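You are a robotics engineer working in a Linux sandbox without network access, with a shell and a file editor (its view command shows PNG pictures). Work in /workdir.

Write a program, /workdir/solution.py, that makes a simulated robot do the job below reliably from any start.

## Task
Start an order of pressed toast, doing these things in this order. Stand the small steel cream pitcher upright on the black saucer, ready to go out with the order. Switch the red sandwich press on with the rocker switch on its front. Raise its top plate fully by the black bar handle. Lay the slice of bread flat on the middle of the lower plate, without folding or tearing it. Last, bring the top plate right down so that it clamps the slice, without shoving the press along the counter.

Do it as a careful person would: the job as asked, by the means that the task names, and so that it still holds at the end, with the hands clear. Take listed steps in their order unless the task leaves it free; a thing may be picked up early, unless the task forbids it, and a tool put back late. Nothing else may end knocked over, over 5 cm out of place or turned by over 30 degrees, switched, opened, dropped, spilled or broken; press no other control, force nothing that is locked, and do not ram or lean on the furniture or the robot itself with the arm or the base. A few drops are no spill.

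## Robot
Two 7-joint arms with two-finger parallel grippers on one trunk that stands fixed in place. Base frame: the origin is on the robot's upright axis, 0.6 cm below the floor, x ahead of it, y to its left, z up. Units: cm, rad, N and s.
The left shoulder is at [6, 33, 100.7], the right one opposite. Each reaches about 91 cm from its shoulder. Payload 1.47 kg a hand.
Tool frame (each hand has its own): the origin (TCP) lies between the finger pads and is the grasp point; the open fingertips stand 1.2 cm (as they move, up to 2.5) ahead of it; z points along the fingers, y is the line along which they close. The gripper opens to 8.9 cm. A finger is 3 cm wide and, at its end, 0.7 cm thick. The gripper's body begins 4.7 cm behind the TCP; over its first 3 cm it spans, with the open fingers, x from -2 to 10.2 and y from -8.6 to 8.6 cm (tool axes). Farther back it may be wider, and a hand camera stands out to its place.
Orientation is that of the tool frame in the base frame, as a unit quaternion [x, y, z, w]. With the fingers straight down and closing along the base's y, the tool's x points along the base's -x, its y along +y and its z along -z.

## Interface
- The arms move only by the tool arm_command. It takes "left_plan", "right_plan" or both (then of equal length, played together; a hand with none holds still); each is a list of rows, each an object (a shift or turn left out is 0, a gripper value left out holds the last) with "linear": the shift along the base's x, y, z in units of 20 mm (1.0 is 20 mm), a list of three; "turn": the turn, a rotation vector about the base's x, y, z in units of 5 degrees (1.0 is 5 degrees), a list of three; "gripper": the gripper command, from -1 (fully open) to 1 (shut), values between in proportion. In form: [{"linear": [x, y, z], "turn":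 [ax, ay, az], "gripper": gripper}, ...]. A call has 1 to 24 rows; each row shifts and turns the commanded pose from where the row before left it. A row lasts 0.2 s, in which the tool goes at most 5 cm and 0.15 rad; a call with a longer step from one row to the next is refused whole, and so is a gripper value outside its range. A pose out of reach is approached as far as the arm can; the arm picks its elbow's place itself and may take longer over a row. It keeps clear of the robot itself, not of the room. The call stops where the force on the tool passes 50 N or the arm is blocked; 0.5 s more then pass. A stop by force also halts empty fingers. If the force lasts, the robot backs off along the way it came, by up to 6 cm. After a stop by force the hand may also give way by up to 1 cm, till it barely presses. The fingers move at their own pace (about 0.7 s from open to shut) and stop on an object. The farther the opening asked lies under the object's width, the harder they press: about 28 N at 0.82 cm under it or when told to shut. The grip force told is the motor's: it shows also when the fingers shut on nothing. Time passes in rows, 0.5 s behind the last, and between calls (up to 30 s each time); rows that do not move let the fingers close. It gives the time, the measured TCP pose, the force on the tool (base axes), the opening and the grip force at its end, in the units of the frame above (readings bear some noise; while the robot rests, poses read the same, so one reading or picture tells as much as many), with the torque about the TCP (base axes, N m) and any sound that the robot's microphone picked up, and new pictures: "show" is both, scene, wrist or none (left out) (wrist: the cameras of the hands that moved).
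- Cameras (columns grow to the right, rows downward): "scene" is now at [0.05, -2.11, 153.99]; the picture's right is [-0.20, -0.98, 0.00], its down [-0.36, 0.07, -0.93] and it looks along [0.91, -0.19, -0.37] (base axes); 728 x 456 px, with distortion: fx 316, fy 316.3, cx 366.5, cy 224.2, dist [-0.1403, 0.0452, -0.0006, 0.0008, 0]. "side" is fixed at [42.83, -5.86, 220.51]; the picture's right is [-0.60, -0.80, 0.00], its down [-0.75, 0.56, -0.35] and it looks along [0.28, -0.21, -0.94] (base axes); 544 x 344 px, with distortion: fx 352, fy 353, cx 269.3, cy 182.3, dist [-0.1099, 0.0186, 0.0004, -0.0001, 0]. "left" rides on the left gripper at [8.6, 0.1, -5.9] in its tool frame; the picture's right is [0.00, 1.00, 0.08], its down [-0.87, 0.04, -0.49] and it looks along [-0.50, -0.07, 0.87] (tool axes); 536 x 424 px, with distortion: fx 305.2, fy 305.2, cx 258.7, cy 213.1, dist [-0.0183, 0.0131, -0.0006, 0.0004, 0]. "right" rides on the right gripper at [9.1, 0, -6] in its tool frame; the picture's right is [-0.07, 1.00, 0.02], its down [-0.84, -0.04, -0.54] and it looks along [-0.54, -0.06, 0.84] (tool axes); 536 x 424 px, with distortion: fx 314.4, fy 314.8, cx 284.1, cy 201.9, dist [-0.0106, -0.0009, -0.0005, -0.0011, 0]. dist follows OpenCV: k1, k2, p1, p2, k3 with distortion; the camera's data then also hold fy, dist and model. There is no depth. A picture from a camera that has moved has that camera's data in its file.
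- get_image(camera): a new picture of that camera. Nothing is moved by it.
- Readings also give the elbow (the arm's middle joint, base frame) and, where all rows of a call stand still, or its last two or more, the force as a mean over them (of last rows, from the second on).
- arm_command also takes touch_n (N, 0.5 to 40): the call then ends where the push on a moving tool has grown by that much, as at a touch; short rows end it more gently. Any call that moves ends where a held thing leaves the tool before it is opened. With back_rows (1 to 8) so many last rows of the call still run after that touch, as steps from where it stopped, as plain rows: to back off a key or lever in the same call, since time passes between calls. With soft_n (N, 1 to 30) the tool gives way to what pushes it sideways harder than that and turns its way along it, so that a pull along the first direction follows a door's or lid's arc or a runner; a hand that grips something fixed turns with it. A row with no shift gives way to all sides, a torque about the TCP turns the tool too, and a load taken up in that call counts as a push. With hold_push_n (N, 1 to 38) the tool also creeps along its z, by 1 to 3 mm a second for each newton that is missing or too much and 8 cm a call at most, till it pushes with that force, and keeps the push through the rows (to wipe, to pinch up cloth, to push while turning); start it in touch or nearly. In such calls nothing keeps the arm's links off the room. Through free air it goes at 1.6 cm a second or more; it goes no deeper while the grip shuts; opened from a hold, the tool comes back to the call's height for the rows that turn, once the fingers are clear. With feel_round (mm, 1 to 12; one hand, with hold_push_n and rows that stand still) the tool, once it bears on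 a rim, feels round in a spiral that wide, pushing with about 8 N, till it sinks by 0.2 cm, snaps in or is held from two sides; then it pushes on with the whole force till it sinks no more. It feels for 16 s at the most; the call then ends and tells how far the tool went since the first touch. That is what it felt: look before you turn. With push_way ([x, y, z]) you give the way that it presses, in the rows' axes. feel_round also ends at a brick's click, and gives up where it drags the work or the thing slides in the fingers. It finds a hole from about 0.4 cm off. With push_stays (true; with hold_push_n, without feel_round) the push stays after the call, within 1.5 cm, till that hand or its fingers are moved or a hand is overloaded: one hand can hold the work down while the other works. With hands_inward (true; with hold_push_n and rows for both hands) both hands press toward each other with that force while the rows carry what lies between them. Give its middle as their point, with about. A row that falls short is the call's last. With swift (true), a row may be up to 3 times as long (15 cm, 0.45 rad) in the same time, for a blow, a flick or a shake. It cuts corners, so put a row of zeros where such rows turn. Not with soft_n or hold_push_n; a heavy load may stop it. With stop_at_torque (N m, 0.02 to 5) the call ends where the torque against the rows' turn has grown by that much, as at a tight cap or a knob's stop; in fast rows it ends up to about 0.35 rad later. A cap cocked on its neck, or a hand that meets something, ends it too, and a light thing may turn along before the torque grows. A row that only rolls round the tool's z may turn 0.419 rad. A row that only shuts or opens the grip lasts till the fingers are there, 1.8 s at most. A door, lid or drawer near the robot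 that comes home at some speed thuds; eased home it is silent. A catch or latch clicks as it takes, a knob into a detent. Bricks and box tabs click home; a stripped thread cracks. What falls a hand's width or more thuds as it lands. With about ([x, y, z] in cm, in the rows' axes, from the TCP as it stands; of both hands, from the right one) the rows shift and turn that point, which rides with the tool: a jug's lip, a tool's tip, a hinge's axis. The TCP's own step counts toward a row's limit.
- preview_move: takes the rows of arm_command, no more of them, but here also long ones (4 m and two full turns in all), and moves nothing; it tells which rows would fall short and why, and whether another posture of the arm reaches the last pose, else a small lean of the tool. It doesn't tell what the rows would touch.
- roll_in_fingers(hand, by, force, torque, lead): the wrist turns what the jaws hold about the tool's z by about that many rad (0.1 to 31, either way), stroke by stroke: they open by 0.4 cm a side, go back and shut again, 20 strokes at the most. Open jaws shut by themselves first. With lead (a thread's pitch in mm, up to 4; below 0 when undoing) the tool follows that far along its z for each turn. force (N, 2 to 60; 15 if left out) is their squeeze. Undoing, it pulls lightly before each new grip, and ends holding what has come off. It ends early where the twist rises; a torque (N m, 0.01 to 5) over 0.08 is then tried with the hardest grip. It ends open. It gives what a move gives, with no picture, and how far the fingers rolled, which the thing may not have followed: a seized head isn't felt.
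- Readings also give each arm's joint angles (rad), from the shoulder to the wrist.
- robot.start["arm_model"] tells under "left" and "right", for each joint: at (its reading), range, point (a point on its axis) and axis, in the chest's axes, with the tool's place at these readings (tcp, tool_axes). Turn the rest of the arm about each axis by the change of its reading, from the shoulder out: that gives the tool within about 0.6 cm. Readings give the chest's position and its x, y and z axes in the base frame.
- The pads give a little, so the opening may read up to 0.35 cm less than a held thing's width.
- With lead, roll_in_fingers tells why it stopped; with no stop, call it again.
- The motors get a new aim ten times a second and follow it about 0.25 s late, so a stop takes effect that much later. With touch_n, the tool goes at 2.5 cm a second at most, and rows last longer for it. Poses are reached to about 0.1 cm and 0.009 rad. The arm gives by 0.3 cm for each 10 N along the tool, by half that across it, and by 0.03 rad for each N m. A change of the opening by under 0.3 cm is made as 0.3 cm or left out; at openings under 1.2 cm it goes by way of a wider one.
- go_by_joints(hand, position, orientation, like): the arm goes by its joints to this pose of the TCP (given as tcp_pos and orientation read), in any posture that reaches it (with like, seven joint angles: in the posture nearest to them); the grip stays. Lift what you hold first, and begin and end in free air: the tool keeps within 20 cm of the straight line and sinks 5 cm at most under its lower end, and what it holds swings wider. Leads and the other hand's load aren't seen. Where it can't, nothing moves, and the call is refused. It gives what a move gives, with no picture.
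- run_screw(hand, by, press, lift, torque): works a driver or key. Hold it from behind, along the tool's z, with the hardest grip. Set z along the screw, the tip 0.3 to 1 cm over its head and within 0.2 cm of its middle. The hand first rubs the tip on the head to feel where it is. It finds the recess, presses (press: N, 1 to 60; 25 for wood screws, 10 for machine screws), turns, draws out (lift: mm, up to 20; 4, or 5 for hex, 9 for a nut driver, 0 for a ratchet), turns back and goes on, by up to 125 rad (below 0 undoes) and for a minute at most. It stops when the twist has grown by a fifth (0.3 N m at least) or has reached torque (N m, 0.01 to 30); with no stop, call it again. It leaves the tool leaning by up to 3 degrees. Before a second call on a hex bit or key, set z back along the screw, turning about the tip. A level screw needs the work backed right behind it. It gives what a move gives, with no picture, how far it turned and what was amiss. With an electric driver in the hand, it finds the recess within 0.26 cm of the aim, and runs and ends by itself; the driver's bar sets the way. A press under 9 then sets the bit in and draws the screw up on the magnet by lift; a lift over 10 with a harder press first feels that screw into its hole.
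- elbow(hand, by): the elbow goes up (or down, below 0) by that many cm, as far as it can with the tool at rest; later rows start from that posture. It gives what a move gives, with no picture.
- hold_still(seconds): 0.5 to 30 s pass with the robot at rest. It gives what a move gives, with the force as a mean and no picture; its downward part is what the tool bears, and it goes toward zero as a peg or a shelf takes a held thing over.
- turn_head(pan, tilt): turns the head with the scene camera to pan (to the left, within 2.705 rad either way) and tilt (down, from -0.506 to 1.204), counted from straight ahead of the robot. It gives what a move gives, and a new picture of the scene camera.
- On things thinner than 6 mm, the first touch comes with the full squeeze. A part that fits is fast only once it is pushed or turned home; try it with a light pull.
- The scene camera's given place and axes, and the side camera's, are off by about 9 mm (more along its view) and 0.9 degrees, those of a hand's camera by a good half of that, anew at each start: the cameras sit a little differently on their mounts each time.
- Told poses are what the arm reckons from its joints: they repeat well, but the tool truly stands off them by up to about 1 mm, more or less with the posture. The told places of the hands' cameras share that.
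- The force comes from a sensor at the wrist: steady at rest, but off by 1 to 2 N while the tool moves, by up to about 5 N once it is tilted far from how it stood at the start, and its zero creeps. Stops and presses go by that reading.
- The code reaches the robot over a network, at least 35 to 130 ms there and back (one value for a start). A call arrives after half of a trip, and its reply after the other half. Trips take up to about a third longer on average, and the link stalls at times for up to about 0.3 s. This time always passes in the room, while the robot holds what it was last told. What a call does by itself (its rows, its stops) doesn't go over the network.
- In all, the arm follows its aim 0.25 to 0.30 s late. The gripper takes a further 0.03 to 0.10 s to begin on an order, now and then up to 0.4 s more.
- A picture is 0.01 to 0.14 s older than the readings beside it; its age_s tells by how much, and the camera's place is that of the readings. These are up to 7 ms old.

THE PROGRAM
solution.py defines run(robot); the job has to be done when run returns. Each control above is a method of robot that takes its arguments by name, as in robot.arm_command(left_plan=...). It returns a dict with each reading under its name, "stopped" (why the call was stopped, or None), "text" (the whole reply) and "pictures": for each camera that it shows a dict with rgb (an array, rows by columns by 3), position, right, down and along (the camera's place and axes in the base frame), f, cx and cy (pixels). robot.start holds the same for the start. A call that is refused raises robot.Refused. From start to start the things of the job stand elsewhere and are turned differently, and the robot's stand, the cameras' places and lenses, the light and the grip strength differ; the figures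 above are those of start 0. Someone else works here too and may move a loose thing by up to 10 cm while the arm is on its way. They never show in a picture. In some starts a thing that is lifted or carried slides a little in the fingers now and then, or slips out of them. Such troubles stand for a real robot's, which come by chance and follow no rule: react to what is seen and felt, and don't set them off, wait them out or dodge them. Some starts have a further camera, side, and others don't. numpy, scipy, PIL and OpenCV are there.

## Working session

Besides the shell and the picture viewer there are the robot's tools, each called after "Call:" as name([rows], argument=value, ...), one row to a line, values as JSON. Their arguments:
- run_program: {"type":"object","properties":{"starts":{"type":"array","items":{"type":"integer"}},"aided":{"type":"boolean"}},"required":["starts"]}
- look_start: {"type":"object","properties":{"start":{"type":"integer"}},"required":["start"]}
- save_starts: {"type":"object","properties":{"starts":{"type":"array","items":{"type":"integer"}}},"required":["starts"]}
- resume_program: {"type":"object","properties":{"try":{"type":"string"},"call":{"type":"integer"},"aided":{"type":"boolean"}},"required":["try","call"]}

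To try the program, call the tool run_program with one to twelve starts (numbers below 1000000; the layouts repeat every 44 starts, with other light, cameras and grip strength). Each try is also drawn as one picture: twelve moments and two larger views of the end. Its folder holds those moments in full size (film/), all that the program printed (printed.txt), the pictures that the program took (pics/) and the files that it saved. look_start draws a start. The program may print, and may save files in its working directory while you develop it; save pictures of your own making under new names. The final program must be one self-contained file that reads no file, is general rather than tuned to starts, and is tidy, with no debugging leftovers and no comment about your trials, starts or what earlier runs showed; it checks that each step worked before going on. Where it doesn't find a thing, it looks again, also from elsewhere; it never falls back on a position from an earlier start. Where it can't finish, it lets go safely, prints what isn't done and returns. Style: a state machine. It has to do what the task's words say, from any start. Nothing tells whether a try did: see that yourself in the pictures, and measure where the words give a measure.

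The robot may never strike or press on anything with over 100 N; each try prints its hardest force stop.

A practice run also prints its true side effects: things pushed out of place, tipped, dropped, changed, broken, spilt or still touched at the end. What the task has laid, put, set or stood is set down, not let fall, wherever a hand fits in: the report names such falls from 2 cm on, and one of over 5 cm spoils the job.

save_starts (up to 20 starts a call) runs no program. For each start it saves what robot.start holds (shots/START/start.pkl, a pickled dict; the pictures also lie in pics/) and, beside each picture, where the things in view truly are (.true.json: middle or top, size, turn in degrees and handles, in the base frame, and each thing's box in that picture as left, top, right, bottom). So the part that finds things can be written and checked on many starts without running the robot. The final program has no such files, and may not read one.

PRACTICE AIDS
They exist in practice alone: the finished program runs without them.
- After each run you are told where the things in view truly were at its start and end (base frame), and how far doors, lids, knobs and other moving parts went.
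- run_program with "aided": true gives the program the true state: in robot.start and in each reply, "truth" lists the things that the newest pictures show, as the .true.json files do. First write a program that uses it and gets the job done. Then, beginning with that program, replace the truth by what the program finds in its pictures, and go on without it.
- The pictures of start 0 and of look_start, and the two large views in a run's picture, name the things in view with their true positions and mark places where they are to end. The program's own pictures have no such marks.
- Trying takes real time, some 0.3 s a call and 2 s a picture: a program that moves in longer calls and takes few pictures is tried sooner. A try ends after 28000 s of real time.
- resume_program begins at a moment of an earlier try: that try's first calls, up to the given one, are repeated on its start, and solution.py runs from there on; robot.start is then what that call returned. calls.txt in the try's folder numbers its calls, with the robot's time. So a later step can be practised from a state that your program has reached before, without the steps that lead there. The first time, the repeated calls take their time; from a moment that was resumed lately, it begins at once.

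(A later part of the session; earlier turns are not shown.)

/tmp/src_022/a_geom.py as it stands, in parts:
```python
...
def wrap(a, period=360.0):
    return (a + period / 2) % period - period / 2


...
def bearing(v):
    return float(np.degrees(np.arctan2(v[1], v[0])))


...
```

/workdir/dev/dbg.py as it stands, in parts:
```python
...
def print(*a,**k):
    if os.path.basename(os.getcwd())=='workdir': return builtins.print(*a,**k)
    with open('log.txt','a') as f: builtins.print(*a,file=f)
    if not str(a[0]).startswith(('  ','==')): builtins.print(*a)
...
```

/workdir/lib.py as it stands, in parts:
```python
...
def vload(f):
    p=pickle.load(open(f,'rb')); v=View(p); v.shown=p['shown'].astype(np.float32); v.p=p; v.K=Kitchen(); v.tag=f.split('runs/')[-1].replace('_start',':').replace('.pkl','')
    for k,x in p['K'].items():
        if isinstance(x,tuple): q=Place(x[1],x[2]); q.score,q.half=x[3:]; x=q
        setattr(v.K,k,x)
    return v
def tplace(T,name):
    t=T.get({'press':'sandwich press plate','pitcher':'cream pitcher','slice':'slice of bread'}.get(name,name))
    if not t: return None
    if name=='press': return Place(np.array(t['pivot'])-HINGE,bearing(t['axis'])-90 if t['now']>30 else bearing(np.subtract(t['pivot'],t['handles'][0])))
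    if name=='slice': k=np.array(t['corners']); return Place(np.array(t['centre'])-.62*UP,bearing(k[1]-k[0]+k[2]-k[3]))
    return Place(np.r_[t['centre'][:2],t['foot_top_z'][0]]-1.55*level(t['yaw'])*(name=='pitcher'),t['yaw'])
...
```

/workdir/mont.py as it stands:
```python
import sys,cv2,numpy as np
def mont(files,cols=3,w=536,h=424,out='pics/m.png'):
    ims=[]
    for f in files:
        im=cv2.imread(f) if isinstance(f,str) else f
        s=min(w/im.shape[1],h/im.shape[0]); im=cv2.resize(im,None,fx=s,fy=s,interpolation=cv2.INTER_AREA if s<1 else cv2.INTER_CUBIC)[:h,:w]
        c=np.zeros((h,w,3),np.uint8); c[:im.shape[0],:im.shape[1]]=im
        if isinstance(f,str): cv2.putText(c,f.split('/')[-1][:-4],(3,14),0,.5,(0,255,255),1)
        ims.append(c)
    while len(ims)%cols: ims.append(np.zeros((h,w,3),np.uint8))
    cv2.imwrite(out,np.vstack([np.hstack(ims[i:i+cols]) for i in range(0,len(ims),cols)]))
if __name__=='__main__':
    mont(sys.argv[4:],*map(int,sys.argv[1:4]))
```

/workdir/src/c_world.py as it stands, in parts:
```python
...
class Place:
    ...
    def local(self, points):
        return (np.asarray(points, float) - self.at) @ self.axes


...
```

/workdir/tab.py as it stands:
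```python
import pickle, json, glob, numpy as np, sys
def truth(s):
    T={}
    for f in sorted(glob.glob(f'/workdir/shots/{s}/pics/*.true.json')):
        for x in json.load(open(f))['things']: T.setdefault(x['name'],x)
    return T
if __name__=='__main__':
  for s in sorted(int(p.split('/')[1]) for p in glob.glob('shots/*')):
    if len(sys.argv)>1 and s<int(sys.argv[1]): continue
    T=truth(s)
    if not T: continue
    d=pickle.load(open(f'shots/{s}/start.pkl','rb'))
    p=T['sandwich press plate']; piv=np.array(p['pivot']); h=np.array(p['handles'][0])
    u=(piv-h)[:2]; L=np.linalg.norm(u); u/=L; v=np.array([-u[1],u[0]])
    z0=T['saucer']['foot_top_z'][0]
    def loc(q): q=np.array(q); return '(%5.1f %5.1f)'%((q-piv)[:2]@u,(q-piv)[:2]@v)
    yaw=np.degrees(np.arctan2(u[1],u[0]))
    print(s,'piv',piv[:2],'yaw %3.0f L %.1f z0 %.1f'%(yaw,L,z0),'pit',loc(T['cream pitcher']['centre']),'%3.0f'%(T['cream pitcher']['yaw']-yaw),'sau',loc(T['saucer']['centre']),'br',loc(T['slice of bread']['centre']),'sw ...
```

```bash
cd /workdir && sed -n 1,330p src/h_job.py
```

```text
# ---------------------------------------------------------------- the job

HAND_CAMERA = np.array([8.8, 0.0, -6.0])
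SHUT_TIPS = np.array([(x, y, lead(0) - 0.1) for x in (-1.4, 1.4) for y in (-0.6, 0.6)])
PITCHER_FREE, PITCHER_HELD, CARRIED = 8.5, 5.2, SAUCER_HEIGHT + 2.1
BAR_FREE, BAR_CAGED, BAR_HELD = 4.2, 2.7, 1.8
BREAD_PUSHED, BREAD_FREE, BREAD_HELD, BREAD_LOOSE = 4.5, 4.0, 0.92, 2.2
OVERHANG, SLICE_SEEN = 3.7, 0.72
HELD_ABOVE, STRETCHED_ABOVE = 60.0, 92.0
BAR_SIDES, BAR_REACH = (0, -6.5, 6.5), 92.0
GIVE_IN_PULL = 0.55


def by_lower_tip(tip, heading, pitch, roll, opening):
    """The pose of a hand on its side whose lower finger has the end of its pad at that point."""
    axes = tool_frame(heading, pitch, roll)
    return tip - axes @ (0, np.sign(roll) * opening / 2, lead(opening)), axes


def by_bar(press, side, low, high, roll, skew, short, angle):
    """The pose of a hand that has one finger under the bar and one over it. Near the top it bears
    down a little, since a press that is lifted off its feet swings round."""
    axes = tool_frame(press.yaw, low + (high - low) * angle / FULLY_RAISED, roll) @ turn((0, 1, 0), skew)
    return (press.world(swung(BAR + (0, side, 0), angle)) - np.interp(angle, (45, HELD_ABOVE), (0.5, short)) * axes[:, 2]
            - np.interp(angle, (HELD_ABOVE, STRETCHED_ABOVE), (0, 0.4)) * UP), axes


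def in_sight(eye, target, solids):
    line = target + np.linspace(0.1, 1, 20)[:, None] * (eye - target)
    return all(solid(line).min() > 0.4 for solid in solids.values())


def apart(a, b):
    return float(np.linalg.norm((a.at - b.at)[:2]))


def around(place, far, step):
    return place.at + grid((-far, far), (-far, far), step)


class Job:
    """The state machine. A check state looks at how a step stands, and names either the state that
    works at it or the next step's check. After the work, done or given up, the same check comes again."""

    STEPS = ("the pitcher is not on the saucer", "the press is not switched on", "the top plate was not raised",
             "the slice is not on the lower plate", "the top plate is not down on the slice")
    PATIENCE = 8

    def __init__(self, robot):
        self.body = Body(robot)
        self.eyes = Eyes(self.body)
        self.kitchen = Kitchen()
        self.gaze = np.array(robot.start["head pan, tilt"])
        self.visits = collections.Counter()
        self.done = 0

    def run(self):
        checks = {self.feel_counter: self.align, self.move_pitcher: self.check_pitcher,
                  self.shift_press: self.check_raised, self.draw_press: self.check_raised,
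                  self.raise_plate: self.check_raised, self.slide_to_edge: self.check_slice,
                  self.lay_slice: self.check_slice, self.centre_slice: self.check_slice,
                  self.lower_plate: self.check_lowered}
        state = self.survey
        state = resumed(self) or state #DBG
        while state and self.visits[state] < self.PATIENCE:
            self.visits[state] += 1
            entered(self,state) #DBG
            state = self.attempt(state, checks.get(state, state))
            if D.get('tr',0)>=4: return #DBG
        if self.body.busy:
            self.attempt(self.stand_back, None)
        if state:
            print("Not done: " + "; ".join(self.STEPS[self.done:]) + ".")
        else:
            print("Done: the pitcher is on the saucer, and the press is on and shut on the slice.")

    def attempt(self, state, otherwise):
        """Runs a state, and gives the next one."""
        try:
            return state()
        except (Trouble, self.body.robot.Refused) as trouble:
            print(f"{state.__name__}: {trouble}")
            troubled() #DBG
            return otherwise

    def stand_back(self):
        self.body.park(self.kitchen.solids())

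    # ------------------------------------------------------------ looking

    def overview(self):
        """Pictures from the head, with the arms out of the way: straight at the work first, then round it."""
        if self.body.busy:
            self.stand_back()
        for aside in ((0, 0), (0.35, 0), (-0.35, 0), (0, 0.3)):
            there = np.abs(self.gaze + aside - self.body.now["head pan, tilt"]).max() < 0.03
            yield self.eyes.head(None if there else self.gaze + aside)

    def seek(self, name, find, enough):
        for view in self.overview():
            place = find(view)
            found(name,place) #DBG
            if place.score > enough:
                return place
        raise Trouble(f"the {name} is not to be seen")

    def look_at(self, target, distance, hands=HANDS):
        """A picture from a hand's camera, from well above the target."""
        ways = []
        for aside, down, farther in itertools.product(range(-90, 91, 15), (80, 70, 60, 50), (0, 5)):
            heading = self.kitchen.counter.yaw + aside
            axes = tool_frame(heading, down - 22)
            eye = target - (distance + farther) * tool_frame(heading, down)[:, 2]
            ways.append((abs(aside) / 200 + abs(down - 72) / 30 + farther / 30, [(eye - axes @ HAND_CAMERA, axes)], (aside, down)))
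        return self.eyes.hand(self.body.choose(ways, [(OPEN, self.kitchen.solids(), ())], hands)[0])

    def beside_press(self, depth, along, step):
        """Spots on the counter: so far in from its edge, and so far to the left of the press."""
        counter = self.kitchen.counter
        return counter.world(grid(depth, counter.local(self.kitchen.press.world(PLATE))[1] + np.array(along), step))

    def find_obstacles(self, view):
        kitchen = self.kitchen
        kitchen.kettle = find_kettle(view, self.beside_press((30, 52), (20, 70), 1.5))
        bowl = locate(view, bowl_shape, self.beside_press((3, 35), (-55, -18), 1), 0.8)
        kitchen.bowl = bowl if bowl.score > 0.4 else None
        found('kettle',kitchen.kettle); found('bowl',bowl) #DBG

    def find_saucer(self, view, spots=None):
        spots = self.beside_press((2, 42), (15, 75), 1.2) if spots is None else spots
        spots[:, 2] = self.kitchen.height
        return locate(view, saucer_shape, spots, 0.8)

    def find_pitcher(self, view, spots=None):
        """The pitcher stands on the counter or, somewhat higher, on the saucer."""
        spots = self.beside_press((2, 45), (12, 70), 0.7) if spots is None else spots
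        spots[:, 2] = self.kitchen.height + SAUCER_FLOOR * (np.linalg.norm((spots - self.kitchen.saucer.at)[:, :2], axis=1) < 6)
        pitcher = locate(view, pitcher_shape, spots, 0.5)
        pitcher.yaw, pitcher.clarity = find_ear(view, pitcher)
        pitcher.axes = turn(UP, pitcher.yaw)
        return pitcher

    def find_bread(self, view, spots=None):
        """The slice lies on the counter or on the lower plate."""
        spots = self.beside_press((-1, 40), (-15, 65), 1.1) if spots is None else spots
        spots[:, 2] = self.kitchen.height + PLATE[2] * self.over_plate(spots)
        places = candidates(view, bread_shape, spots, 0.7, np.arange(0, 180, 22.5), (3, 3, 0, 15))
        return max((measure_bread(view, measure_bread(view, place)) if place.score > 0.25 else place for place in places),
                   key=lambda place: place.score)

    def over_plate(self, points):
        return (np.abs(self.kitchen.press.local(points) - PLATE)[..., :2] < (11, 15)).all(-1)

    def find_press_again(self, view, raised, free_height=0.0):
        press = self.kitchen.press
        return locate(view, plate_shape if raised else press_shape, around(press, 12, 1.2), 1,
                      press.yaw + np.arange(-24, 25, 6), (3, 3, free_height, 10))

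    def measure_press(self, free_height=0.0):
        view = self.look_at(self.kitchen.press.world((-17, 0, 10)), 32)
        press = self.find_press_again(view, self.kitchen.raised, free_height)
        found('press',press) #DBG
        if press.score < 0.45:
            raise Trouble("the hand's camera does not find the press")
        return press

    def see_plate(self):
        """Tells from the head whether the top plate lies shut, stands balanced or leans on its stop."""
        for view in self.overview():
            top = view.read(view.red, self.kitchen.press.world(grid((-20, -6), (-10, 11), 2) + 12 * UP))
            shut = np.mean(top > 0.6) > 0.45
            press = self.find_press_again(view, not shut)
            fits = {0.0: press.score} if shut else {
                angle: refine(view, lambda v, p: press_shape(v, p, angle)[1:], press, 1.5, (0.5, 0.5, 0.3, 0)).score
                for angle in (BALANCED, FULLY_RAISED)}
            print('   plate %.2f %.2f'%(np.mean(top > 0.6),press.score),np.array(list(fits.values()))) #DBG
            if max(fits.values()) > 0.27:
                self.kitchen.raised = max(fits, key=fits.get)
                return
        raise Trouble("the top plate is neither up nor down")

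    # ------------------------------------------------------------ states

    def survey(self):
        """Finds the press and the room round it, and takes the arms out of the head's view."""
        kitchen = self.kitchen
        for view in self.overview():
            press = find_press(view)
            counter = find_counter(view, press)
            found('press',press); found('counter',counter) #DBG
            if press.score > 0.3 and counter.score > 0.4:
                break
        else:
            raise Trouble("the press is not to be seen")
        kitchen.press, kitchen.counter = press, counter
        self.find_obstacles(view)
        kitchen.saucer = self.find_saucer(view)
        sights = np.vstack([self.beside_press((0, 61), (-35, 56), 30), self.raised_bar()])
        for hand in HANDS:
            self.body.settle(hand, kitchen.solids(), view.at, sights)
        sight = self.beside_press((20, 21), (12, 13), 1)[0] - view.at
        self.gaze = np.array([np.arctan2(sight[1], sight[0]), np.arcsin(-unit(sight)[2]) - 0.1])
        return self.align

    def align(self):
        """Measures the press with a hand's camera, and corrects the head's camera by it."""
        kitchen, eyes = self.kitchen, self.eyes
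        eyes.as_seen = eyes.as_it_is
        view = next(self.overview())
        seen = kitchen.press = find_press(view)
        found('press',seen) #DBG
        kitchen.counter = find_counter(view, seen)
        self.find_obstacles(view)
        press = self.measure_press(free_height=2.0)
        if apart(press, seen) > 5:
            raise Trouble("the cameras disagree about the press")
        eyes.as_seen, eyes.as_it_is, kitchen.press = seen, press, press
        eyes.correct(view)
        kitchen.counter = find_counter(view, press)
        self.find_obstacles(view)
        kitchen.saucer = self.find_saucer(view)
        kitchen.pitcher, kitchen.bread = self.find_pitcher(view), self.find_bread(view)
        return self.feel_counter

    def feel_counter(self):
        """Touches the counter's top and its front edge, at a free spot near the slice."""
        kitchen, body, counter = self.kitchen, self.body, self.kitchen.counter
        slice_x, slice_y, _ = counter.local(kitchen.bread.at)
        inward, ways = counter.axes[:, 0], []
        for along, aside, pitch, roll in itertools.product(range(-36, 37, 6), (-30, 0, 30), (50, 65), (90, -90)):
            if np.hypot(along, slice_x - 3.5) > 12:
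                axes = tool_frame(counter.yaw + aside, pitch, roll)
                tips = SHUT_TIPS @ axes.T
                foremost = (tips @ inward).max() * inward + tips[:, 2].min() * UP
                poses = [(counter.world((x, slice_y + along, z)) - foremost, axes)
                         for x, z in ((1, 8), (3.5, 1.2), (-3, 1.2), (-3, -1.6), (-3, 8))]
                ways.append((abs(along) / 40 + abs(aside) / 100, poses, (along, aside, pitch)))
        hand, poses, _ = body.choose(ways, [(0, kitchen.solids(), ())] * 5)
        try:
            body.move(hand, poses[1:2], step=2)
            top = self.touch(hand, -UP, 2.4)
            body.move(hand, poses[1:4], step=1.5)
            edge = self.touch(hand, inward, 6)
            body.move(hand, poses[3:4])
        finally:
            body.glide(hand, poses[4:])
        rise = top[2] - kitchen.height
        print('   felt',top[2],rise,counter.local(edge)) #DBG
        if rise > 0.7:
            raise Trouble("something lay under the fingers")
        counter.at = counter.world((counter.local(edge)[0], 0, rise))
        kitchen.press = Place(kitchen.press.at + rise * UP, kitchen.press.yaw)
        return self.check_pitcher

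    def touch(self, hand, way, far, step=0.17):
        """Goes that way with shut fingers till they touch; gives their leading corner."""
        body = self.body
        if not body.glide(hand, body.shifted(hand, far * way), step=step, touch_n=2.5):
            raise Trouble("the fingers touched nothing")
        position, axes = body.pose(hand)
        tips = position + SHUT_TIPS @ axes.T
        return tips[(tips @ way).argmax()]

    def check_pitcher(self):
        """Measures saucer and pitcher from above; the pitcher has to stand upright in the saucer's middle."""
        kitchen = self.kitchen
        if min(kitchen.saucer.score, kitchen.pitcher.score) < 0.35:
            kitchen.saucer = self.seek("saucer", self.find_saucer, 0.35)
            kitchen.pitcher = self.seek("pitcher", self.find_pitcher, 0.35)
        view = self.look_at((kitchen.saucer.at + kitchen.pitcher.at) / 2 + 5 * UP, 24 + apart(kitchen.saucer, kitchen.pitcher) / 3)
        kitchen.saucer = self.find_saucer(view, around(kitchen.saucer, 11, 0.8))
        kitchen.pitcher = self.find_pitcher(view, around(kitchen.pitcher, 11, 0.5))
        found('saucer',kitchen.saucer); found('pitcher',kitchen.pitcher) #DBG
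        if min(kitchen.saucer.score, kitchen.pitcher.score) < 0.35:
            raise Trouble("the hand's camera does not find both pitcher and saucer")
        if apart(kitchen.saucer, kitchen.pitcher) > 1.6:
            return self.move_pitcher
        self.done = 1
        return self.switch_on

    def pitcher_ways(self):
        """Ways to take the pitcher beside its ear, draw it out along the press and stand it on the saucer."""
        kitchen, pitcher, saucer, ways = self.kitchen, self.kitchen.pitcher, self.kitchen.saucer, []
        lift = (kitchen.height + CARRIED - pitcher.at[2]) * UP
        out = lift - min(apart(pitcher, saucer) / 4, 6) * kitchen.press.axes[:, 0]
        for aside, pitch, height in itertools.product(range(-90, 91, 6), range(30, 91, 7), (6.6, 7.4, 8.2, 9.0)):
            axes = tool_frame(kitchen.counter.yaw + aside, pitch)
            start, end, back = pitcher.at + height * UP, saucer.at + (height + SAUCER_FLOOR) * UP, (10 - height) * UP - 5 * axes[:, 2]
            stops = (start + back, start, start + lift, start + out, saucer.at + (height + CARRIED) * UP, end, end + back)
            ear = abs(level(pitcher.yaw) @ axes[:, 1])
            ways.append((abs(pitch - 45) / 100 + 3 * ear ** 12 + (height - 6.6) ** 2 / 2, [(stop, axes) for stop in stops], (aside, pitch, height)))
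        solids, others = kitchen.solids(), kitchen.solids(without=("pitcher", "ear"))
        return ways, ([(PITCHER_FREE, solids, ()), (PITCHER_FREE, solids, ("pitcher",))]
                      + [(2 * PITCHER_RIM, others, ())] * 4 + [(PITCHER_FREE, others, ())])

    def move_pitcher(self):
        """Carries the pitcher low over the counter, and sets it down by touch."""
        kitchen, body, pitcher, saucer = self.kitchen, self.body, self.kitchen.pitcher, self.kitchen.saucer
        hand, (above, at, raised, out, over, _, _), _ = body.choose(*self.pitcher_ways())
        seen = self.find_pitcher(self.eyes.hand(hand), around(pitcher, 3, 0.4))
        found('pitcher',seen) #DBG
        if seen.score < 0.3 or apart(seen, pitcher) > 0.9:
            raise Trouble("the pitcher is not where it was")
        if abs(wrap(seen.yaw - pitcher.yaw)) > 15 and seen.clarity > pitcher.clarity:
            kitchen.pitcher = seen
            return self.move_pitcher
        if body.glide(hand, [at], step=0.5, touch_n=5):
            body.glide(hand, [above])
            raise Trouble("the fingers met something on the way to the pitcher")
        body.grip(hand, PITCHER_HELD)
        try:
            self.check_hold(hand, 5.8, 7.8)
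            body.move(hand, [raised, out, over], step=1.2)
            self.check_hold(hand, 5.8, 7.8)
            if not self.land_on_saucer(hand, above[0] - at[0]):
                body.move(hand, [over, out, raised], step=1.2)
                raise Trouble("the saucer is not where it was")
        except Trouble:
            self.set_down(hand)
            raise
        finally:
            pitcher.at = np.r_[body.pose(hand)[0][:2], kitchen.height + SAUCER_FLOOR]
            body.grip(hand, PITCHER_FREE)
            body.glide(hand, body.shifted(hand, above[0] - at[0]), step=1.2)
        return self.check_pitcher

    def set_down(self, hand):
        """Lowers the pitcher, if it is still held, till it stands; gives how far that was."""
        body, height = self.body, self.body.pose(hand)[0][2]
        if body.opening(hand) > 5.8:
```

```bash
cd /workdir && cat src/c_world.py; cat lib.py; cat t15.py; cat dev/dbg.py
```

```text
# ---------------------------------------------------------------- the things and the room

PITCHER_RIM, PITCHER_BELLY, PITCHER_HEIGHT = 3.2, 3.8, 9.0
SAUCER_RADIUS, SAUCER_HEIGHT, SAUCER_FLOOR = 7.2, 2.1, 0.9
BOWL_RADIUS, BOWL_HEIGHT = 7.5, 4.7
BREAD_THICKNESS = 1.25
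KETTLE_RADIUS = 16.6
TRAY_INSET = 0.3
USUAL_COUNTER_HEIGHT, COUNTER_THICKNESS = 91.3, 3.8
# The press in its own frame: from the counter under the hinge, x to its back, y to its left.
HINGE = np.array([0.0, 0.0, 7.15])
BAR = np.array([-30.1, 0.0, 8.55])
BAR_RADIUS = 1.1
RIGHT_FLANK = xyz([-5.5, -8.0, -10.5], -15.0, 9.7)
ROCKER = np.array([-25.67, -11.0, 2.1])
LAMP = np.array([-24.9, -8.6, 2.8])
PLATE = np.array([-14.2, 0.0, 5.9])
FULLY_RAISED, BALANCED, RESTING = 100.0, 81.0, 1.3


def box(origin, axes, low, high, rounding=0.0):
    """The distance function of a box."""
    middle, half = np.add(low, high) / 2, np.subtract(high, low) / 2 - rounding

    def distance(points):
        out = np.abs((points - origin) @ axes - middle) - half
        return np.linalg.norm(np.maximum(out, 0), axis=-1) + np.minimum(out.max(-1), 0) - rounding
    return distance


def drum(foot, radius, low, high):
    """The distance function of an upright cylinder."""
    def distance(points):
        aside = np.linalg.norm(points[..., :2] - foot[:2], axis=-1) - radius
        above = np.abs(points[..., 2] - foot[2] - (low + high) / 2) - (high - low) / 2
        return np.hypot(np.maximum(aside, 0), np.maximum(above, 0)) + np.minimum(np.maximum(aside, above), 0)
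    return distance


def rod(a, b, radius):
    """The distance function of a rod with round ends."""
    a, along = np.asarray(a, float), np.subtract(b, a)

    def distance(points):
        part = np.clip((points - a) @ along / (along @ along), 0, 1)
        return np.linalg.norm(points - a - part[..., None] * along, axis=-1) - radius
    return distance


class Place:
    """Where a thing stands and how it is turned."""

    def __init__(self, at, yaw=0.0):
        self.at, self.yaw = np.array(at, float), float(yaw)
        self.axes = turn(UP, yaw)
        self.score, self.clarity, self.half = 0.0, 0.0, None

    def world(self, points):
        return self.at + np.asarray(points, float) @ self.axes.T

    def local(self, points):
        return (np.asarray(points, float) - self.at) @ self.axes


def swung(points, angle):
    """Points of the shut top plate when it is raised by that angle (in the press's frame)."""
    return HINGE + (np.asarray(points, float) - HINGE) @ turn((0, 1, 0), angle).T


class Kitchen:
    """What is known of the room. The counter's place is on its front edge, level with the
    cereal dispenser's left side, with x toward the wall."""

    def __init__(self):
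        self.counter = self.press = self.kettle = self.bowl = None
        self.pitcher = self.saucer = self.bread = None
        self.raised = 0.0

    @property
    def height(self):
        return self.counter.at[2]

    def headroom(self):
        """By how much the top plate's right edge misses the dispenser's head on its way up."""
        head = box(self.counter.at, self.counter.axes, (32.2, -60, 0), (70, 0, 60))
        edge = self.press.world(xyz(np.arange(-19, 7.6, 0.5), -15, 26))
        shifts = np.arange(-9, 9, 0.05)
        return shifts[head(edge - shifts[:, None, None] * self.press.axes[:, 1]).min(1) > 0].max(initial=-9)

    def solids(self, raised=None, without=()):
        """Distance functions of all that the arms keep clear of, by name."""
        raised = self.raised if raised is None else raised
        room, press = (self.counter.at, self.counter.axes), self.press
        top_axes = press.axes @ turn((0, 1, 0), raised)
        handle = press.world(swung([(-25, 10.5, 9.3), BAR + (0, 10, 0), BAR - (0, 10, 0), (-25, -10.5, 9.3)], raised))
        solids = {
            "counter": box(*room, (0, -60, -95), (70, 250, 0)),
            "drawers": box(*room, (-17, -60, -95), (5, 250, -4.8)),
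            "back wall": box(*room, (60, -60, 0), (99, 250, 150)),
            "shelf": box(*room, (36, 0, 51), (70, 250, 85)),
            "dispenser": box(*room, (27, -60, 18), (70, 2, 150)),
            "side wall": box(*room, (-150, -99, -95), (70, -46, 150)),
            "jam bins": box(*room, (-150, -60, 15), (-4, -33, 33)),
            "side shelf": box(*room, (-150, -60, 40), (1, -23.5, 150)),
            "wall cupboards": box(*room, (-150, -60, 69), (70, -3, 150)),
            "back table": box(*room, (-150, -60, -95), (-62, 250, 0)),
            "press": box(press.at, press.axes, (-25.4, -15, -3), (1.5, 15, PLATE[2]), 1.0),
            "top plate": box(press.world(HINGE), top_axes, (-25.1, -15, -1.0), (0.5, 15, 5.0), 1.0),
            "left stay": rod(*handle[:2], BAR_RADIUS), "bar": rod(*handle[1:3], BAR_RADIUS),
            "right stay": rod(*handle[2:], BAR_RADIUS)}
        if self.kettle:
            solids["kettle"] = drum(self.kettle.at, KETTLE_RADIUS, 0, 36)
            solids["dial"] = box(self.kettle.at, self.kettle.axes, (0, -3, 3), (KETTLE_RADIUS + 2.5, 3, 6.5), 1.0)
            solids["handles"] = box(self.kettle.at, self.kettle.axes, (-6, -19.5, 25), (6, 19.5, 28.5), 1.0)
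        if self.bowl:
            solids["bowl"] = drum(self.bowl.at, BOWL_RADIUS, 0, BOWL_HEIGHT)
        if self.pitcher:
            solids["pitcher"] = drum(self.pitcher.at, PITCHER_RIM + 0.2, 0, PITCHER_HEIGHT)
            solids["ear"] = box(self.pitcher.at, self.pitcher.axes, (3, -0.4, 2), (6.9, 0.4, 8.3), 0.4)
        if self.saucer:
            beside = self.counter.local(self.saucer.at)[1]
            solids["saucer"] = drum(self.saucer.at, SAUCER_RADIUS, 0, SAUCER_HEIGHT)
            solids["batter cup"] = box(*room, (4, beside + 10, 0), (70, 250, 12))
            solids["waffle iron"] = box(*room, (10, beside + 22, 0), (70, 250, 24))
        return {name: solid for name, solid in solids.items() if name not in without}


import glob
for _f in sorted(glob.glob('/workdir/src/*.py')): exec(compile(open(_f).read(),_f,'exec'))
import pickle, json, sys, time
from mont import mont
from tab import truth
from dev.cam import load
def start(s): return pickle.load(open(f'/workdir/shots/{s}/start.pkl','rb'))
np.set_printoptions(precision=2,suppress=True,linewidth=170)
CAL11={'left':np.array([.38,-.36,-.1]),'right':np.array([-.4,.37,-.42])}
def v11(f):
    f=glob.glob('/workdir/runs/'+f[:3]+'_start11/v'+f[3:]+'*')[0]; p=pickle.load(open(f,'rb')); v=View(p); v.p=p
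    if 'pose' in p:
        v.at=v.at-p['pose'][1]@CAL11['left' if 'left' in f else 'right']; b=hand_balls(p['opening']); v.hide(p['pose'][0]+b[:,:3]@p['pose'][1].T,b[:,3]+.5)
    return v
def draw(v,things,k=2,crop=None):
    im=cv2.resize((255*(v.rgb[:,:,::-1]/255.)**.8*(.6+.4*v.shown[...,None])).astype(np.uint8),None,fx=k,fy=k,interpolation=cv2.INTER_CUBIC)
    allp=[]
    for P in things:
        for p in (v.pixels(P)+.5)*k:
            if np.abs(p).max()<1e4: cv2.circle(im,tuple(p.astype(int)),1 if k>1.5 else 0,(0,255,0),-1); allp.append(p)
    if crop and allp:
        a=np.clip(np.min(allp,0)-crop,0,np.array(im.shape[1::-1])-10).astype(int); b=np.maximum(np.max(allp,0)+crop,10).astype(int); im=im[a[1]:b[1],a[0]:b[0]]
    return im
def head(s):
    d=start(s); v=View(d['pictures']['scene'])
    for h in HANDS:
        c,r=Arm(d['arm_model'][h],np.array(d['chest position'])).balls(np.array([d[h+'_joint angles']]),OPEN); v.hide(c[0],r+1.2)
    return v
def tplaces(T):
    z0=T['saucer']['foot_top_z'][0]; p=T['sandwich press plate']; o={}
    o['press']=Place(p['pivot'][:2]+[z0],bearing(np.subtract(p['pivot'],p['handles'][0])))
    c=T['cream pitcher']; o['pitcher']=Place(np.r_[c['centre'][:2],z0]-1.55*level(c['yaw']),c['yaw'])
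    for n,m in(('saucer','saucer'),('bowl','bowl'),('bread','slice of bread')):
        if m in T: o[n]=Place(T[m]['centre'][:2]+[z0])
    k=np.array(T['slice of bread']['corners']); o['bread'].yaw=bearing(k[1]-k[0]+k[2]-k[3])
    return o
def vload(f):
    p=pickle.load(open(f,'rb')); v=View(p); v.shown=p['shown'].astype(np.float32); v.p=p; v.K=Kitchen(); v.tag=f.split('runs/')[-1].replace('_start',':').replace('.pkl','')
    for k,x in p['K'].items():
        if isinstance(x,tuple): q=Place(x[1],x[2]); q.score,q.half=x[3:]; x=q
        setattr(v.K,k,x)
    return v
def tplace(T,name):
    t=T.get({'press':'sandwich press plate','pitcher':'cream pitcher','slice':'slice of bread'}.get(name,name))
    if not t: return None
    if name=='press': return Place(np.array(t['pivot'])-HINGE,bearing(t['axis'])-90 if t['now']>30 else bearing(np.subtract(t['pivot'],t['handles'][0])))
    if name=='slice': k=np.array(t['corners']); return Place(np.array(t['centre'])-.62*UP,bearing(k[1]-k[0]+k[2]-k[3]))
    return Place(np.r_[t['centre'][:2],t['foot_top_z'][0]]-1.55*level(t['yaw'])*(name=='pitcher'),t['yaw'])
def label(im,t,w=400):
    im=cv2.resize(im,None,fx=w/im.shape[1],fy=w/im.shape[1],interpolation=cv2.INTER_AREA); cv2.putText(im,t,(3,14),0,.45,(0,255,255),1); return im
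from lib import *
fs=sum([sorted(glob.glob(a)) for a in sys.argv[1:]],[])
mont([label(pickle.load(open(f,'rb'))['rgb'][:,:,::-1].copy(),f[5:-4].replace('_start',':'),400) for f in fs],3,400,316)


import time, pickle, os
np.set_printoptions(precision=2,suppress=True,linewidth=170)
D=dict(T={},n=0,state='',t0=time.time(),calls=0)
Place.__repr__=lambda p:'<%s %.1f>'%(p.at.round(2),p.yaw)
_call=Body.call
import builtins
def print(*a,**k):
    if os.path.basename(os.getcwd())=='workdir': return builtins.print(*a,**k)
    with open('log.txt','a') as f: builtins.print(*a,file=f)
    if not str(a[0]).startswith(('  ','==')): builtins.print(*a)
def _c(s,control,**k):
    r=_call(s,control,**k); D['calls']+=1
    for x in r.get('truth') or []: D['T'][x['name']]=x
    if r.get('stopped'): print('   stopped:',r['stopped'].replace('the force on the tool changed by as much as was asked; the commanded pose now lies on','TOUCH#').split('#')[0][:160],[s.force(h) for h in HANDS if h+'_plan' in k])
    if 'left the tool' in (r.get('stopped') or ''): peek(D['job'],[h for h in HANDS if h+'_plan' in k][0],'lost')
    for l in r['text'].split('\n'):
        if 'sound' in l.lower() or 'hear' in l.lower(): print('   ',l[:100],D['calls'])
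    return r
Body.call=_c
def keep(view,cam,body):
    D['n']+=1
    pickle.dump(dict(position=view.at,right=view.axes[0],down=view.axes[1],along=view.axes[2],f=view.focal[0],fy=view.focal[1],cx=view.centre[0],cy=view.centre[1],dist=view.distortion,rgb=view.rgb.astype(np.uint8),shown=view.shown>0,truth=dict(D['T']),
        pose=body.pose(cam) if cam in HANDS else None,opening=body.opening(cam) if cam in HANDS else None,K=plain(D['job'].kitchen)),open('v%02d_%s_%s.pkl'%(D['n'],D['state'],cam),'wb'))
def plain(o): return {k:(('P',v.at,v.yaw,v.score,v.half) if isinstance(v,Place) else v) for k,v in vars(o).items() if k not in('body','robot','arms','now','eyes','kitchen','visits','aim')}
def unplain(o,d):
    for k,v in d.items():
        if isinstance(v,tuple) and isinstance(v[0],str) and v[0]=='P': p=Place(v[1],v[2]); p.score,p.half=v[3:]; v=p
        setattr(o,k,v)
def true_place(name):
    T=D['T']; t=T.get({'press':'sandwich press plate','pitcher':'cream pitcher','slice':'slice of bread'}.get(name,name))
    if not t: return None
    if name=='press': return Place(np.array(t['pivot'])-HINGE,bearing(t['axis'])-90 if t['now']>30 else bearing(np.subtract(t['pivot'],t['handles'][0])))
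    if name=='slice': k=np.array(t['corners']); return Place(np.array(t['centre'])-.62*UP,bearing(k[1]-k[0]+k[2]-k[3]))
    return Place(np.r_[t['centre'][:2],t['foot_top_z'][0]]-1.55*level(t['yaw'])*(name=='pitcher'),t['yaw'])
def found(name,p):
    t=true_place(name); print('   found',name,p,'%.2f'%p.score,p.half if p.half is not None else '','err %s %.1f'%(p.at-t.at,wrap(p.yaw-t.yaw,90 if name=='slice' else 360)*(name in('slice','press','pitcher'))) if t else '')
_found=found
def found(name,p):
    _found(name,p); t=true_place(name)
    if FIX and t and name in('pitcher','saucer') and D['state'] in('check_pitcher','move_pitcher') and (apart(t,p)>.9 or p.score<.36 or name=='pitcher' and abs(wrap(p.yaw-t.yaw))>15): p.__init__(t.at,t.yaw); p.score=.9; print('   FIXED')
FIX=os.path.exists('/workdir/FIX')
def troubled(): D['tr']=D.get('tr',0)+1; return D['tr']>=4
def entered(job,state):
    D['state']=state.__name__; D['job']=job
    print('==',state.__name__,'call',D['calls'],'t',job.body.now['t'],'real',round(time.time()-D['t0']),flush=True)
    pickle.dump(dict(state=state.__name__,calls=D['calls'],T=D['T'],parts=[plain(o) for o in(job,job.body,job.eyes,job.kitchen)],start={k:job.body.now[k] for k in job.body.now if k not in('pictures','truth')}),open('s%03d.pkl'%D['calls'],'wb'))
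def peek(job,hand,tag):
    if tag in('under','over','arc'): return
    s=D['state']; D['state']=tag; job.eyes.hand(hand,False); D['state']=s; b=job.body; t=D['T'].get('slice of bread'); p,R=b.pose(hand)
    if tag!='arc': print('   ',tag,'w',b.opening(hand),'g',b.now[hand+'_grip_force'],'F',b.force(hand),((np.array(t['centre'])-p)@R,job.kitchen.counter.local(t['centre'])) if t else '')
def extra(job,hand,poses): pass
def resumed(job):
    if 'R' not in D: return None
    R=D['R']; D['calls']=R['calls']; D['T']=R['T']
    for o,d in zip((job,job.body,job.eyes,job.kitchen),R['parts']): unplain(o,d)
    return getattr(job,R['state'])
_run=run
def run(robot):
    for x in robot.start.get('truth') or []: D['T'][x['name']]=x
    if robot.start['t']>1:
        D['R']=pickle.load(open('/workdir/resume.pkl','rb')); robot.start={**D['R']['start'],**robot.start}
    _run(robot)
```

```bash
cd /workdir && cat src/e_view.py; ls runs | tr '\n' ' ' | tail -c 900; ls runs/037_start50; python3 - <<'E'
from lib import *
v=vload(sorted(glob.glob('runs/037_start50/v*check_pitcher*'))[0])
for k,x in v.p['truth'].items():
    if 'kettle' in k: print(k,x)
E
```

```text
# ---------------------------------------------------------------- pictures

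class View:
    """One picture, with its camera's place and the maps in which things are looked for."""

    def __init__(self, picture):
        self.at = np.array(picture["position"], float)
        self.axes = np.array([picture["right"], picture["down"], picture["along"]], float)
        self.focal = np.array([picture["f"], picture.get("fy", picture["f"])])
        self.centre = np.array([picture["cx"], picture["cy"]])
        self.distortion = picture.get("dist", np.zeros(5))
        self.rgb = np.asarray(picture["rgb"], np.float32)
        red, green, blue = np.log(cv2.GaussianBlur(self.rgb, (0, 0), 0.6) + 12).transpose(2, 0, 1)
        self.dark, self.pale, self.red, self.grey = -red, blue, red - green, blue - red
        self.crumb = self.pale - 2 * self.red
        self.shown = np.ones(red.shape, np.float32)

    def pixels(self, points):
        seen = (points - self.at) @ self.axes.T
        x, y = np.moveaxis(np.clip(seen[..., :2] / np.maximum(seen[..., 2:], 0.01), -9, 9), -1, 0)
        k1, k2, p1, p2, k3 = self.distortion
        r2 = np.minimum(x * x + y * y, 2.5)
        radial = np.maximum(1 + k1 * r2 + k2 * r2 ** 2 + k3 * r2 ** 3, 0.7)
        return self.centre + self.focal * np.stack([x * radial + 2 * p1 * x * y + p2 * (r2 + 2 * x * x),
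                                                    y * radial + 2 * p2 * x * y + p1 * (r2 + 2 * y * y)], -1)

    def sample(self, image, pixels):
        """The map's values at these pixels: NaN outside the picture and where the robot is in the way."""
        where = np.moveaxis(pixels[..., ::-1], -1, 0)
        return ndimage.map_coordinates(np.where(self.shown > 0, image, np.nan), where, order=1, cval=np.nan)

    def read(self, image, points):
        return self.sample(image, self.pixels(points))

    def hide(self, centres, radii):
        """Marks what these balls cover."""
        for centre, radius in zip(centres, radii):
            if (centre - self.at) @ self.axes[2] > radius + 1:
                hull = cv2.convexHull(self.pixels(centre + radius * BALL).astype(np.int32))
                cv2.fillConvexPoly(self.shown, hull, 0)

    def silhouette(self, bodies, n):
        """Points along the common outline of convex bodies (given by their corners), and the ways outward."""
        hulls = [body[cv2.convexHull(self.pixels(body).astype(np.float32), returnPoints=False)[:, 0]] for body in bodies]
        sides = [unit(np.cross(np.roll(hull, -1, 0) - self.at, hull - self.at)) for hull in hulls]
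        points, out = [], []
        for hull, side in zip(hulls, sides):
            loop = np.vstack([hull, hull[:1]])
            run = np.r_[0, np.cumsum(np.linalg.norm(np.diff(unit(loop - self.at), axis=0), axis=1))]
            stops = (np.arange(n) + 0.5) / n * run[-1]
            points.append(np.column_stack([np.interp(stops, run, column) for column in loop.T]))
            out.append(side[np.searchsorted(run, stops) - 1])
        points, out = np.vstack(points), np.vstack(out)
        free = np.all([((points - self.at) @ side.T).max(1) > -1e-3 for side in sides], 0)
        return points[free], out[free]


def ring(radius, height, n=48):
    return radius * level(np.arange(n) * 360 / n) + height * UP


def slab(middle, half, corner, n=32):
    """The corners of a level rectangle with round corners."""
    out = level((np.arange(n) + 0.5) * 360 / n)
    return middle + np.sign(out) * (np.r_[half, 0] - corner) + corner * out


BALL = np.vstack([ring(cos(a), sin(a), 12) for a in range(-75, 76, 30)])


def edges(view, image, least, points, out, reach):
    """Looks across an outline for where the map falls most steeply outward.

    Gives those pixels, the outward directions and the fall over the least one (NaN where it is hidden)."""
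    pixels = view.pixels(points)
    along = unit(view.pixels(points + 0.05 * unit(np.cross(points - view.at, out))) - pixels)
    out = along[:, ::-1] * [1, -1]
    steps = np.arange(-reach - 1, reach + 1.1, 0.25)
    profile = view.sample(image, pixels[:, None] + steps[:, None] * out[:, None])
    fall, steps = ndimage.uniform_filter1d(np.nan_to_num(profile[:, :-8] - profile[:, 8:]), 5, axis=1), steps[4:-4]
    fall = (np.abs(fall) if least < 0 else fall) / abs(least)
    best = (fall * (1 - 0.3 * (steps / (reach + 2)) ** 2)).argmax(1)
    size = np.where(np.isnan(profile[:, profile.shape[1] // 2]), np.nan, fall[np.arange(len(best)), best])
    return pixels + steps[best, None] * out, out, size


def fit(view, guess, outlines, reaches, loose=(3, 3, 0, 0)):
    """Shifts and turns a place, as loosely as told for x, y, z and yaw, till its outlines lie on edges.

    An outline is (map, least fall, points, ways outward) in the place's frame; with a least fall
    below zero a rise does as well. The place that is given back bears a score: the share of the
    outlines that was found, where a hidden stretch counts as half missed."""
    prior = values = np.r_[guess.at, guess.yaw]
    stiffness = np.maximum(loose, 1e-4) ** -2.0
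    points = np.vstack([outline[2] for outline in outlines])

    def misses(v):
        return ((view.pixels(Place(v[:3], v[3]).world(points)) - found) * out).sum(1)

    for reach in reaches:
        place = Place(values[:3], values[3])
        found, out, fall = map(np.concatenate, zip(*(edges(view, image, least, place.world(line), ways @ place.axes.T, reach)
                                                     for image, least, line, ways in outlines)))
        trust = np.clip(2 * np.nan_to_num(fall) - 1, 0, 1)
        for _ in range(3):
            miss = misses(values)
            J = np.column_stack([(misses(values + step) - miss) / 0.01 for step in 0.01 * np.eye(4)])
            weighted = J.T * trust / (1 + (miss / (0.5 * reach)) ** 2) ** 2 / 4
            values = values - np.linalg.solve(weighted @ J + np.diag(stiffness),
                                              weighted @ miss + stiffness * (values - prior))
    place = Place(values[:3], values[3])
    place.score = (trust * np.exp(-(misses(values) / (0.6 * reach)) ** 2)).sum() / (len(fall) - np.isnan(fall).sum() / 2)
    return place


def contrast(view, image, least, points, out, spots):
    """For each shift of an outline, how well the map is higher just inside it than just outside."""
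    rise = view.read(image, spots[:, None] + (points - out)) - view.read(image, spots[:, None] + (points + out))
    rise = np.abs(rise) if least < 0 else rise
    return np.nansum(np.tanh(rise / abs(2 * least)), 1) / (rise.shape[1] - np.isnan(rise).sum(1) / 2)


def peaks(spots, scores, n, apart):
    """The indices of the best few spots that lie that far apart."""
    scores, best = scores.copy(), []
    while len(best) < n and np.isfinite(scores).any():
        best.append(scores.argmax())
        scores[np.linalg.norm(spots - spots[best[-1]], axis=1) < apart] = -np.inf
    return best


def grid(xs, ys, step):
    return xyz(*np.meshgrid(np.arange(*xs, step), np.arange(*ys, step)), 0).reshape(-1, 3)


def finger_shift(view, pose, opening):
    """Where a hand's camera sees its own fingers, against where they are: the error of its told place."""
    pad = [((-0.01, 0.13), (1.18, 0.25), (1.39, 0.34), (1.48, 0.55), (1.48, 3.6))]
    parts = pad + [((0.13, 0.62), (1.6, 0.4), (1.6, 3.8)), ((0.62, 1.29), (0.84, 1.33), (0.84, 4.6))]
    tip = 0.125 + 0.95 * lead(opening)
    bodies = [pose[0] + [(0.15 + x * end, side * (opening / 2 + y), tip - back)
                         for y in part[0] for x, back in part[1:] for end in (1, -1)] @ pose[1].T
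              for part in parts for side in (1, -1)]

    def free_edge(shift):
        points, out = view.silhouette([body + shift for body in bodies], 50)
        x, y, z = ((points - shift - pose[0]) @ pose[1]).T
        free = z > tip - 3.4
        return points[free] - shift, out[free]

    points, out = free_edge(0)
    spots = np.vstack([grid((-1.5, 1.5), (-1.5, 1.5), 0.12) + z * UP for z in np.arange(-1.6, 1.7, 0.4)]) @ view.axes
    place = Place(spots[contrast(view, view.dark, 0.2, points, 0.12 * out, spots).argmax()])
    for reaches in ((5, 4), (3, 2.5)):
        place = fit(view, place, [(view.dark, 0.2, *free_edge(place.at))], reaches, (1, 1, 1, 0))
    return place

 011_start4 012_start0 012_start16 012_start18 012_start19 012_start6 012_start9 013_start0 014_start0 015_start0 016_start0 017_start0 018_start0 019_start0 019_start15 019_start17 019_start5 019_start57 019_start6 019_start60 019_start7 020_start5 021_start5 022_start0 022_start15 022_start16 022_start19 022_start5 022_start57 022_start6 022_start7 023_start0 024_start0 025_start0 026_start0 027_start0 028_start7 029_start0 029_start16 029_start2 029_start3 029_start4 029_start57 029_start6 029_start7 030_start16 031_start57 032_start10 032_start11 032_start12 032_start14 032_start16 032_start18 032_start5 032_start6 032_start8 032_start9 033_start18 034_start1 034_start13 034_start15 034_start17 034_start19 034_start44 034_start47 034_start51 034_start54 034_start62 035_start44 036_start44 037_start10 037_start13 037_start18 037_start44 037_start46 037_start48 037_start50 037_start60 calls.txt
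film
film.png
log.txt
pics
printed.txt
s000.pkl
s006.pkl
s009.pkl
s018.pkl
s022.pkl
s034.pkl
s039.pkl
s047.pkl
s052.pkl
s065.pkl
s069.pkl
s086.pkl
s096.pkl
s119.pkl
s132.pkl
s147.pkl
s154.pkl
s156.pkl
s164.pkl
s187.pkl
s190.pkl
s205.pkl
solution.py
v01_survey_scene.pkl
v02_align_scene.pkl
v03_align_right.pkl
v04_check_pitcher_right.pkl
v05_move_pitcher_left.pkl
v06_check_pitcher_left.pkl
v07_move_pitcher_left.pkl
v08_check_pitcher_left.pkl
v09_move_pitcher_left.pkl
v10_move_pitcher_left.pkl
v11_check_pitcher_left.pkl
v12_switch_on_left.pkl
v13_switch_on_right.pkl
v14_switch_on_right.pkl
v15_check_raised_scene.pkl
v16_check_raised_right.pkl
v17_check_raised_right.pkl
v18_check_raised_scene.pkl
v19_check_raised_right.pkl
v20_check_raised_right.pkl
v21_check_raised_scene.pkl
v22_check_raised_right.pkl
v23_check_slice_right.pkl
v24_slide_to_edge_right.pkl
v25_slide_to_edge_right.pkl
v26_lay_slice_right.pkl
v27_shut_right.pkl
v28_up_right.pkl
v29_check_slice_right.pkl
v30_check_lowered_scene.pkl
soup kettle lid {'name': 'soup kettle lid', 'centre': [75.8, 29.2, 123.2], 'size': [33.0, 32.4, 6.3], 'yaw': -54.0, 'tilt': 0, 'foot_top_z': [120.0, 126.3], 'handles': [[75.8, 29.2, 125.5]]}
soup kettle heat dial {'name': 'soup kettle heat dial', 'centre': [61.7, 18.9, 95.9], 'handles': [[61.8, 19.0, 95.9]], 'moves': 'turns', 'axis': [-0.81, -0.59, 0.0], 'pivot': [62.5, 19.5, 95.9], 'now': 210.0, 'shut_open': [210.0, 0.0]}
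soup kettle {'name': 'soup kettle', 'centre': [75.8, 29.2, 105.7], 'size': [38.0, 32.4, 30.0], 'yaw': -54.0, 'tilt': 0, 'foot_top_z': [90.7, 120.7], 'handles': [[86.8, 14.3, 116.9], [64.9, 44.2, 116.9]]}
```

```bash
cd /workdir && export OMP_NUM_THREADS=1 OPENBLAS_NUM_THREADS=1; cat > t20.py <<'E'
from lib import *
for d in sorted(glob.glob('runs/03[247]_*')):
    fs=sorted(glob.glob(d+'/v*check_pitcher*'))
    if not fs: continue
    v=vload(fs[0]); T=v.p['truth']; K=v.K
    if 'soup kettle heat dial' not in T: print(d,'nodial'); continue
    t=bearing(np.array(T['soup kettle heat dial']['axis'])); k=np.array(T['soup kettle']['centre'])
    p=tplace(T,'pitcher')
    print(d[5:], 'true %.0f rel counter %.0f rel press %.0f  err %.0f'%(t,wrap(t-K.counter.yaw-180),wrap(t-K.press.yaw-180),wrap(K.kettle.yaw-t)),'pos err',(K.kettle.at-k)[:2],'pitcher dir-dial %.0f'%wrap(bearing(p.at-k)-t), 'dist dial %.1f'%np.linalg.norm((p.at-T['soup kettle heat dial']['centre'])[:2]), 'kettle in counter',K.counter.local(k)[:2])
E
python3 t20.py
```

```text
032_start10 true 148 rel counter -36 rel press -53  err -5 pos err [-0.44 -0.36] pitcher dir-dial 96 dist dial 34.0 kettle in counter [43.17 61.83]
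032_start11 true -149 rel counter 34 rel press 38  err -4 pos err [-0.53 -0.1 ] pitcher dir-dial 11 dist dial 9.7 kettle in counter [45.64 68.98]
032_start12 true 171 rel counter -16 rel press -9  err 1 pos err [ 0.16 -0.09] pitcher dir-dial 54 dist dial 20.6 kettle in counter [43.61 62.76]Traceback (most recent call last):
  File "/workdir/t20.py", line 7, in <module>
    t=bearing(np.array(T['soup kettle heat dial']['axis'])); k=np.array(T['soup kettle']['centre'])
                                                                        ~^^^^^^^^^^^^^^^
KeyError: 'soup kettle'
```

```bash
cd /workdir && export OMP_NUM_THREADS=1 OPENBLAS_NUM_THREADS=1; sed -i "s/k=np.array(T\['soup kettle'\]\['centre'\])/k=np.array(T['soup kettle heat dial']['pivot'])-16.45*level(t)/" t20.py; python3 t20.py
```

```text
032_start10 true 148 rel counter -36 rel press -53  err -5 pos err [-0.4  -0.36] pitcher dir-dial 96 dist dial 34.0 kettle in counter [43.13 61.83]
032_start11 true -149 rel counter 34 rel press 38  err -4 pos err [-0.51 -0.11] pitcher dir-dial 11 dist dial 9.7 kettle in counter [45.62 68.99]
032_start12 true 171 rel counter -16 rel press -9  err 1 pos err [ 0.22 -0.17] pitcher dir-dial 54 dist dial 20.6 kettle in counter [43.56 62.85]
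032_start14 true -173 rel counter 3 rel press 2  err -0 pos err [-0.19  0.19] pitcher dir-dial 41 dist dial 15.5 kettle in counter [46.79 57.15]
032_start16 true -131 rel counter 43 rel press 30  err 48 pos err [ 0.25 -0.35] pitcher dir-dial 4 dist dial 6.7 kettle in counter [44.97 57.68]
032_start18 true 121 rel counter -10 rel press -23  err -3 pos err [-0.03 -0.96] pitcher dir-dial 66 dist dial 24.9 kettle in counter [41.86 65.49]
032_start5 true -164 rel counter 54 rel press 50  err 45 pos err [-0.05 -0.06] pitcher dir-dial -12 dist dial 7.6 kettle in counter [45.88 65.93]
032_start6 true -144 rel counter 32 rel press 30  err 58 pos err [-0.82  0.15] pitcher dir-dial -2 dist dial 5.3 kettle in counter [46.14 48.17]
032_start8 true 95 rel counter -43 rel press -58  err -4 pos err [0.62 0.29] pitcher dir-dial 95 dist dial 34.8 kettle in counter [43.16 68.8 ]
032_start9 true 141 rel counter 4 rel press -5  err -1 pos err [-0.03  0.01] pitcher dir-dial 35 dist dial 13.7 kettle in counter [46.67 54.41]
034_start1 true 166 rel counter -15 rel press -17  err -1 pos err [ 0.16 -0.39] pitcher dir-dial 69 dist dial 27.9 kettle in counter [45.89 60.89]
034_start15 true 117 rel counter -20 rel press -29  err -5 pos err [-0.1  -0.97] pitcher dir-dial 73 dist dial 28.4 kettle in counter [45.1  64.63]
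034_start17 true 162 rel counter -11 rel press -21  err -4 pos err [1.13 0.11] pitcher dir-dial 57 dist dial 22.3 kettle in counter [41.91 64.54]
runs/034_start19 nodial
034_start44 true -174 rel counter 4 rel press 7  err -2 pos err [0.08 0.14] pitcher dir-dial 41 dist dial 15.7 kettle in counter [41.79 62.94]
034_start47 true 170 rel counter -12 rel press -28  err 2 pos err [-0.29  0.17] pitcher dir-dial 61 dist dial 24.5 kettle in counter [46.11 63.26]
runs/034_start51 nodial
034_start54 true 148 rel counter -35 rel press -53  err -3 pos err [-0.02 -0.37] pitcher dir-dial 96 dist dial 34.0 kettle in counter [42.73 62.18]
034_start62 true 121 rel counter -11 rel press -25  err -2 pos err [ 0.24 -0.23] pitcher dir-dial 66 dist dial 24.7 kettle in counter [42.2  64.89]
037_start10 true 148 rel counter -36 rel press -53  err -3 pos err [-0.33 -0.35] pitcher dir-dial 96 dist dial 34.0 kettle in counter [42.63 61.84]
037_start13 true -176 rel counter 6 rel press 17  err -2 pos err [-0.16  0.7 ] pitcher dir-dial 45 dist dial 17.7 kettle in counter [43.47 60.51]
037_start18 true 121 rel counter -10 rel press -23  err -3 pos err [-0.02 -0.89] pitcher dir-dial 66 dist dial 24.9 kettle in counter [41.86 65.49]
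037_start44 true -174 rel counter 4 rel press 7  err -2 pos err [0.18 0.06] pitcher dir-dial 41 dist dial 15.7 kettle in counter [41.79 62.95]
runs/037_start46 nodial
037_start48 true 138 rel counter -3 rel press -14  err 1 pos err [ 0.56 -0.81] pitcher dir-dial 53 dist dial 24.9 kettle in counter [44.86 70.06]
037_start50 true -144 rel counter 32 rel press 31  err 56 pos err [ 0.13 -0.35] pitcher dir-dial -2 dist dial 5.3 kettle in counter [45.89 48.78]
037_start60 true -131 rel counter 41 rel press 30  err 50 pos err [-0.09 -0.07] pitcher dir-dial 4 dist dial 6.7 kettle in counter [44.93 57.7 ]
```

```bash
cd /workdir && export OMP_NUM_THREADS=1 OPENBLAS_NUM_THREADS=1; python3 t15.py 'runs/032_start16/v04*' 'runs/032_start5/v04*' 'runs/032_start6/v04*' 'runs/032_start11/v04*' 'runs/032_start9/v04*' 'runs/037_start50/v04*' 'runs/037_start60/v04*' 'runs/032_start14/v04*' 'runs/032_start10/v04*'
```

```text
(no output)
```

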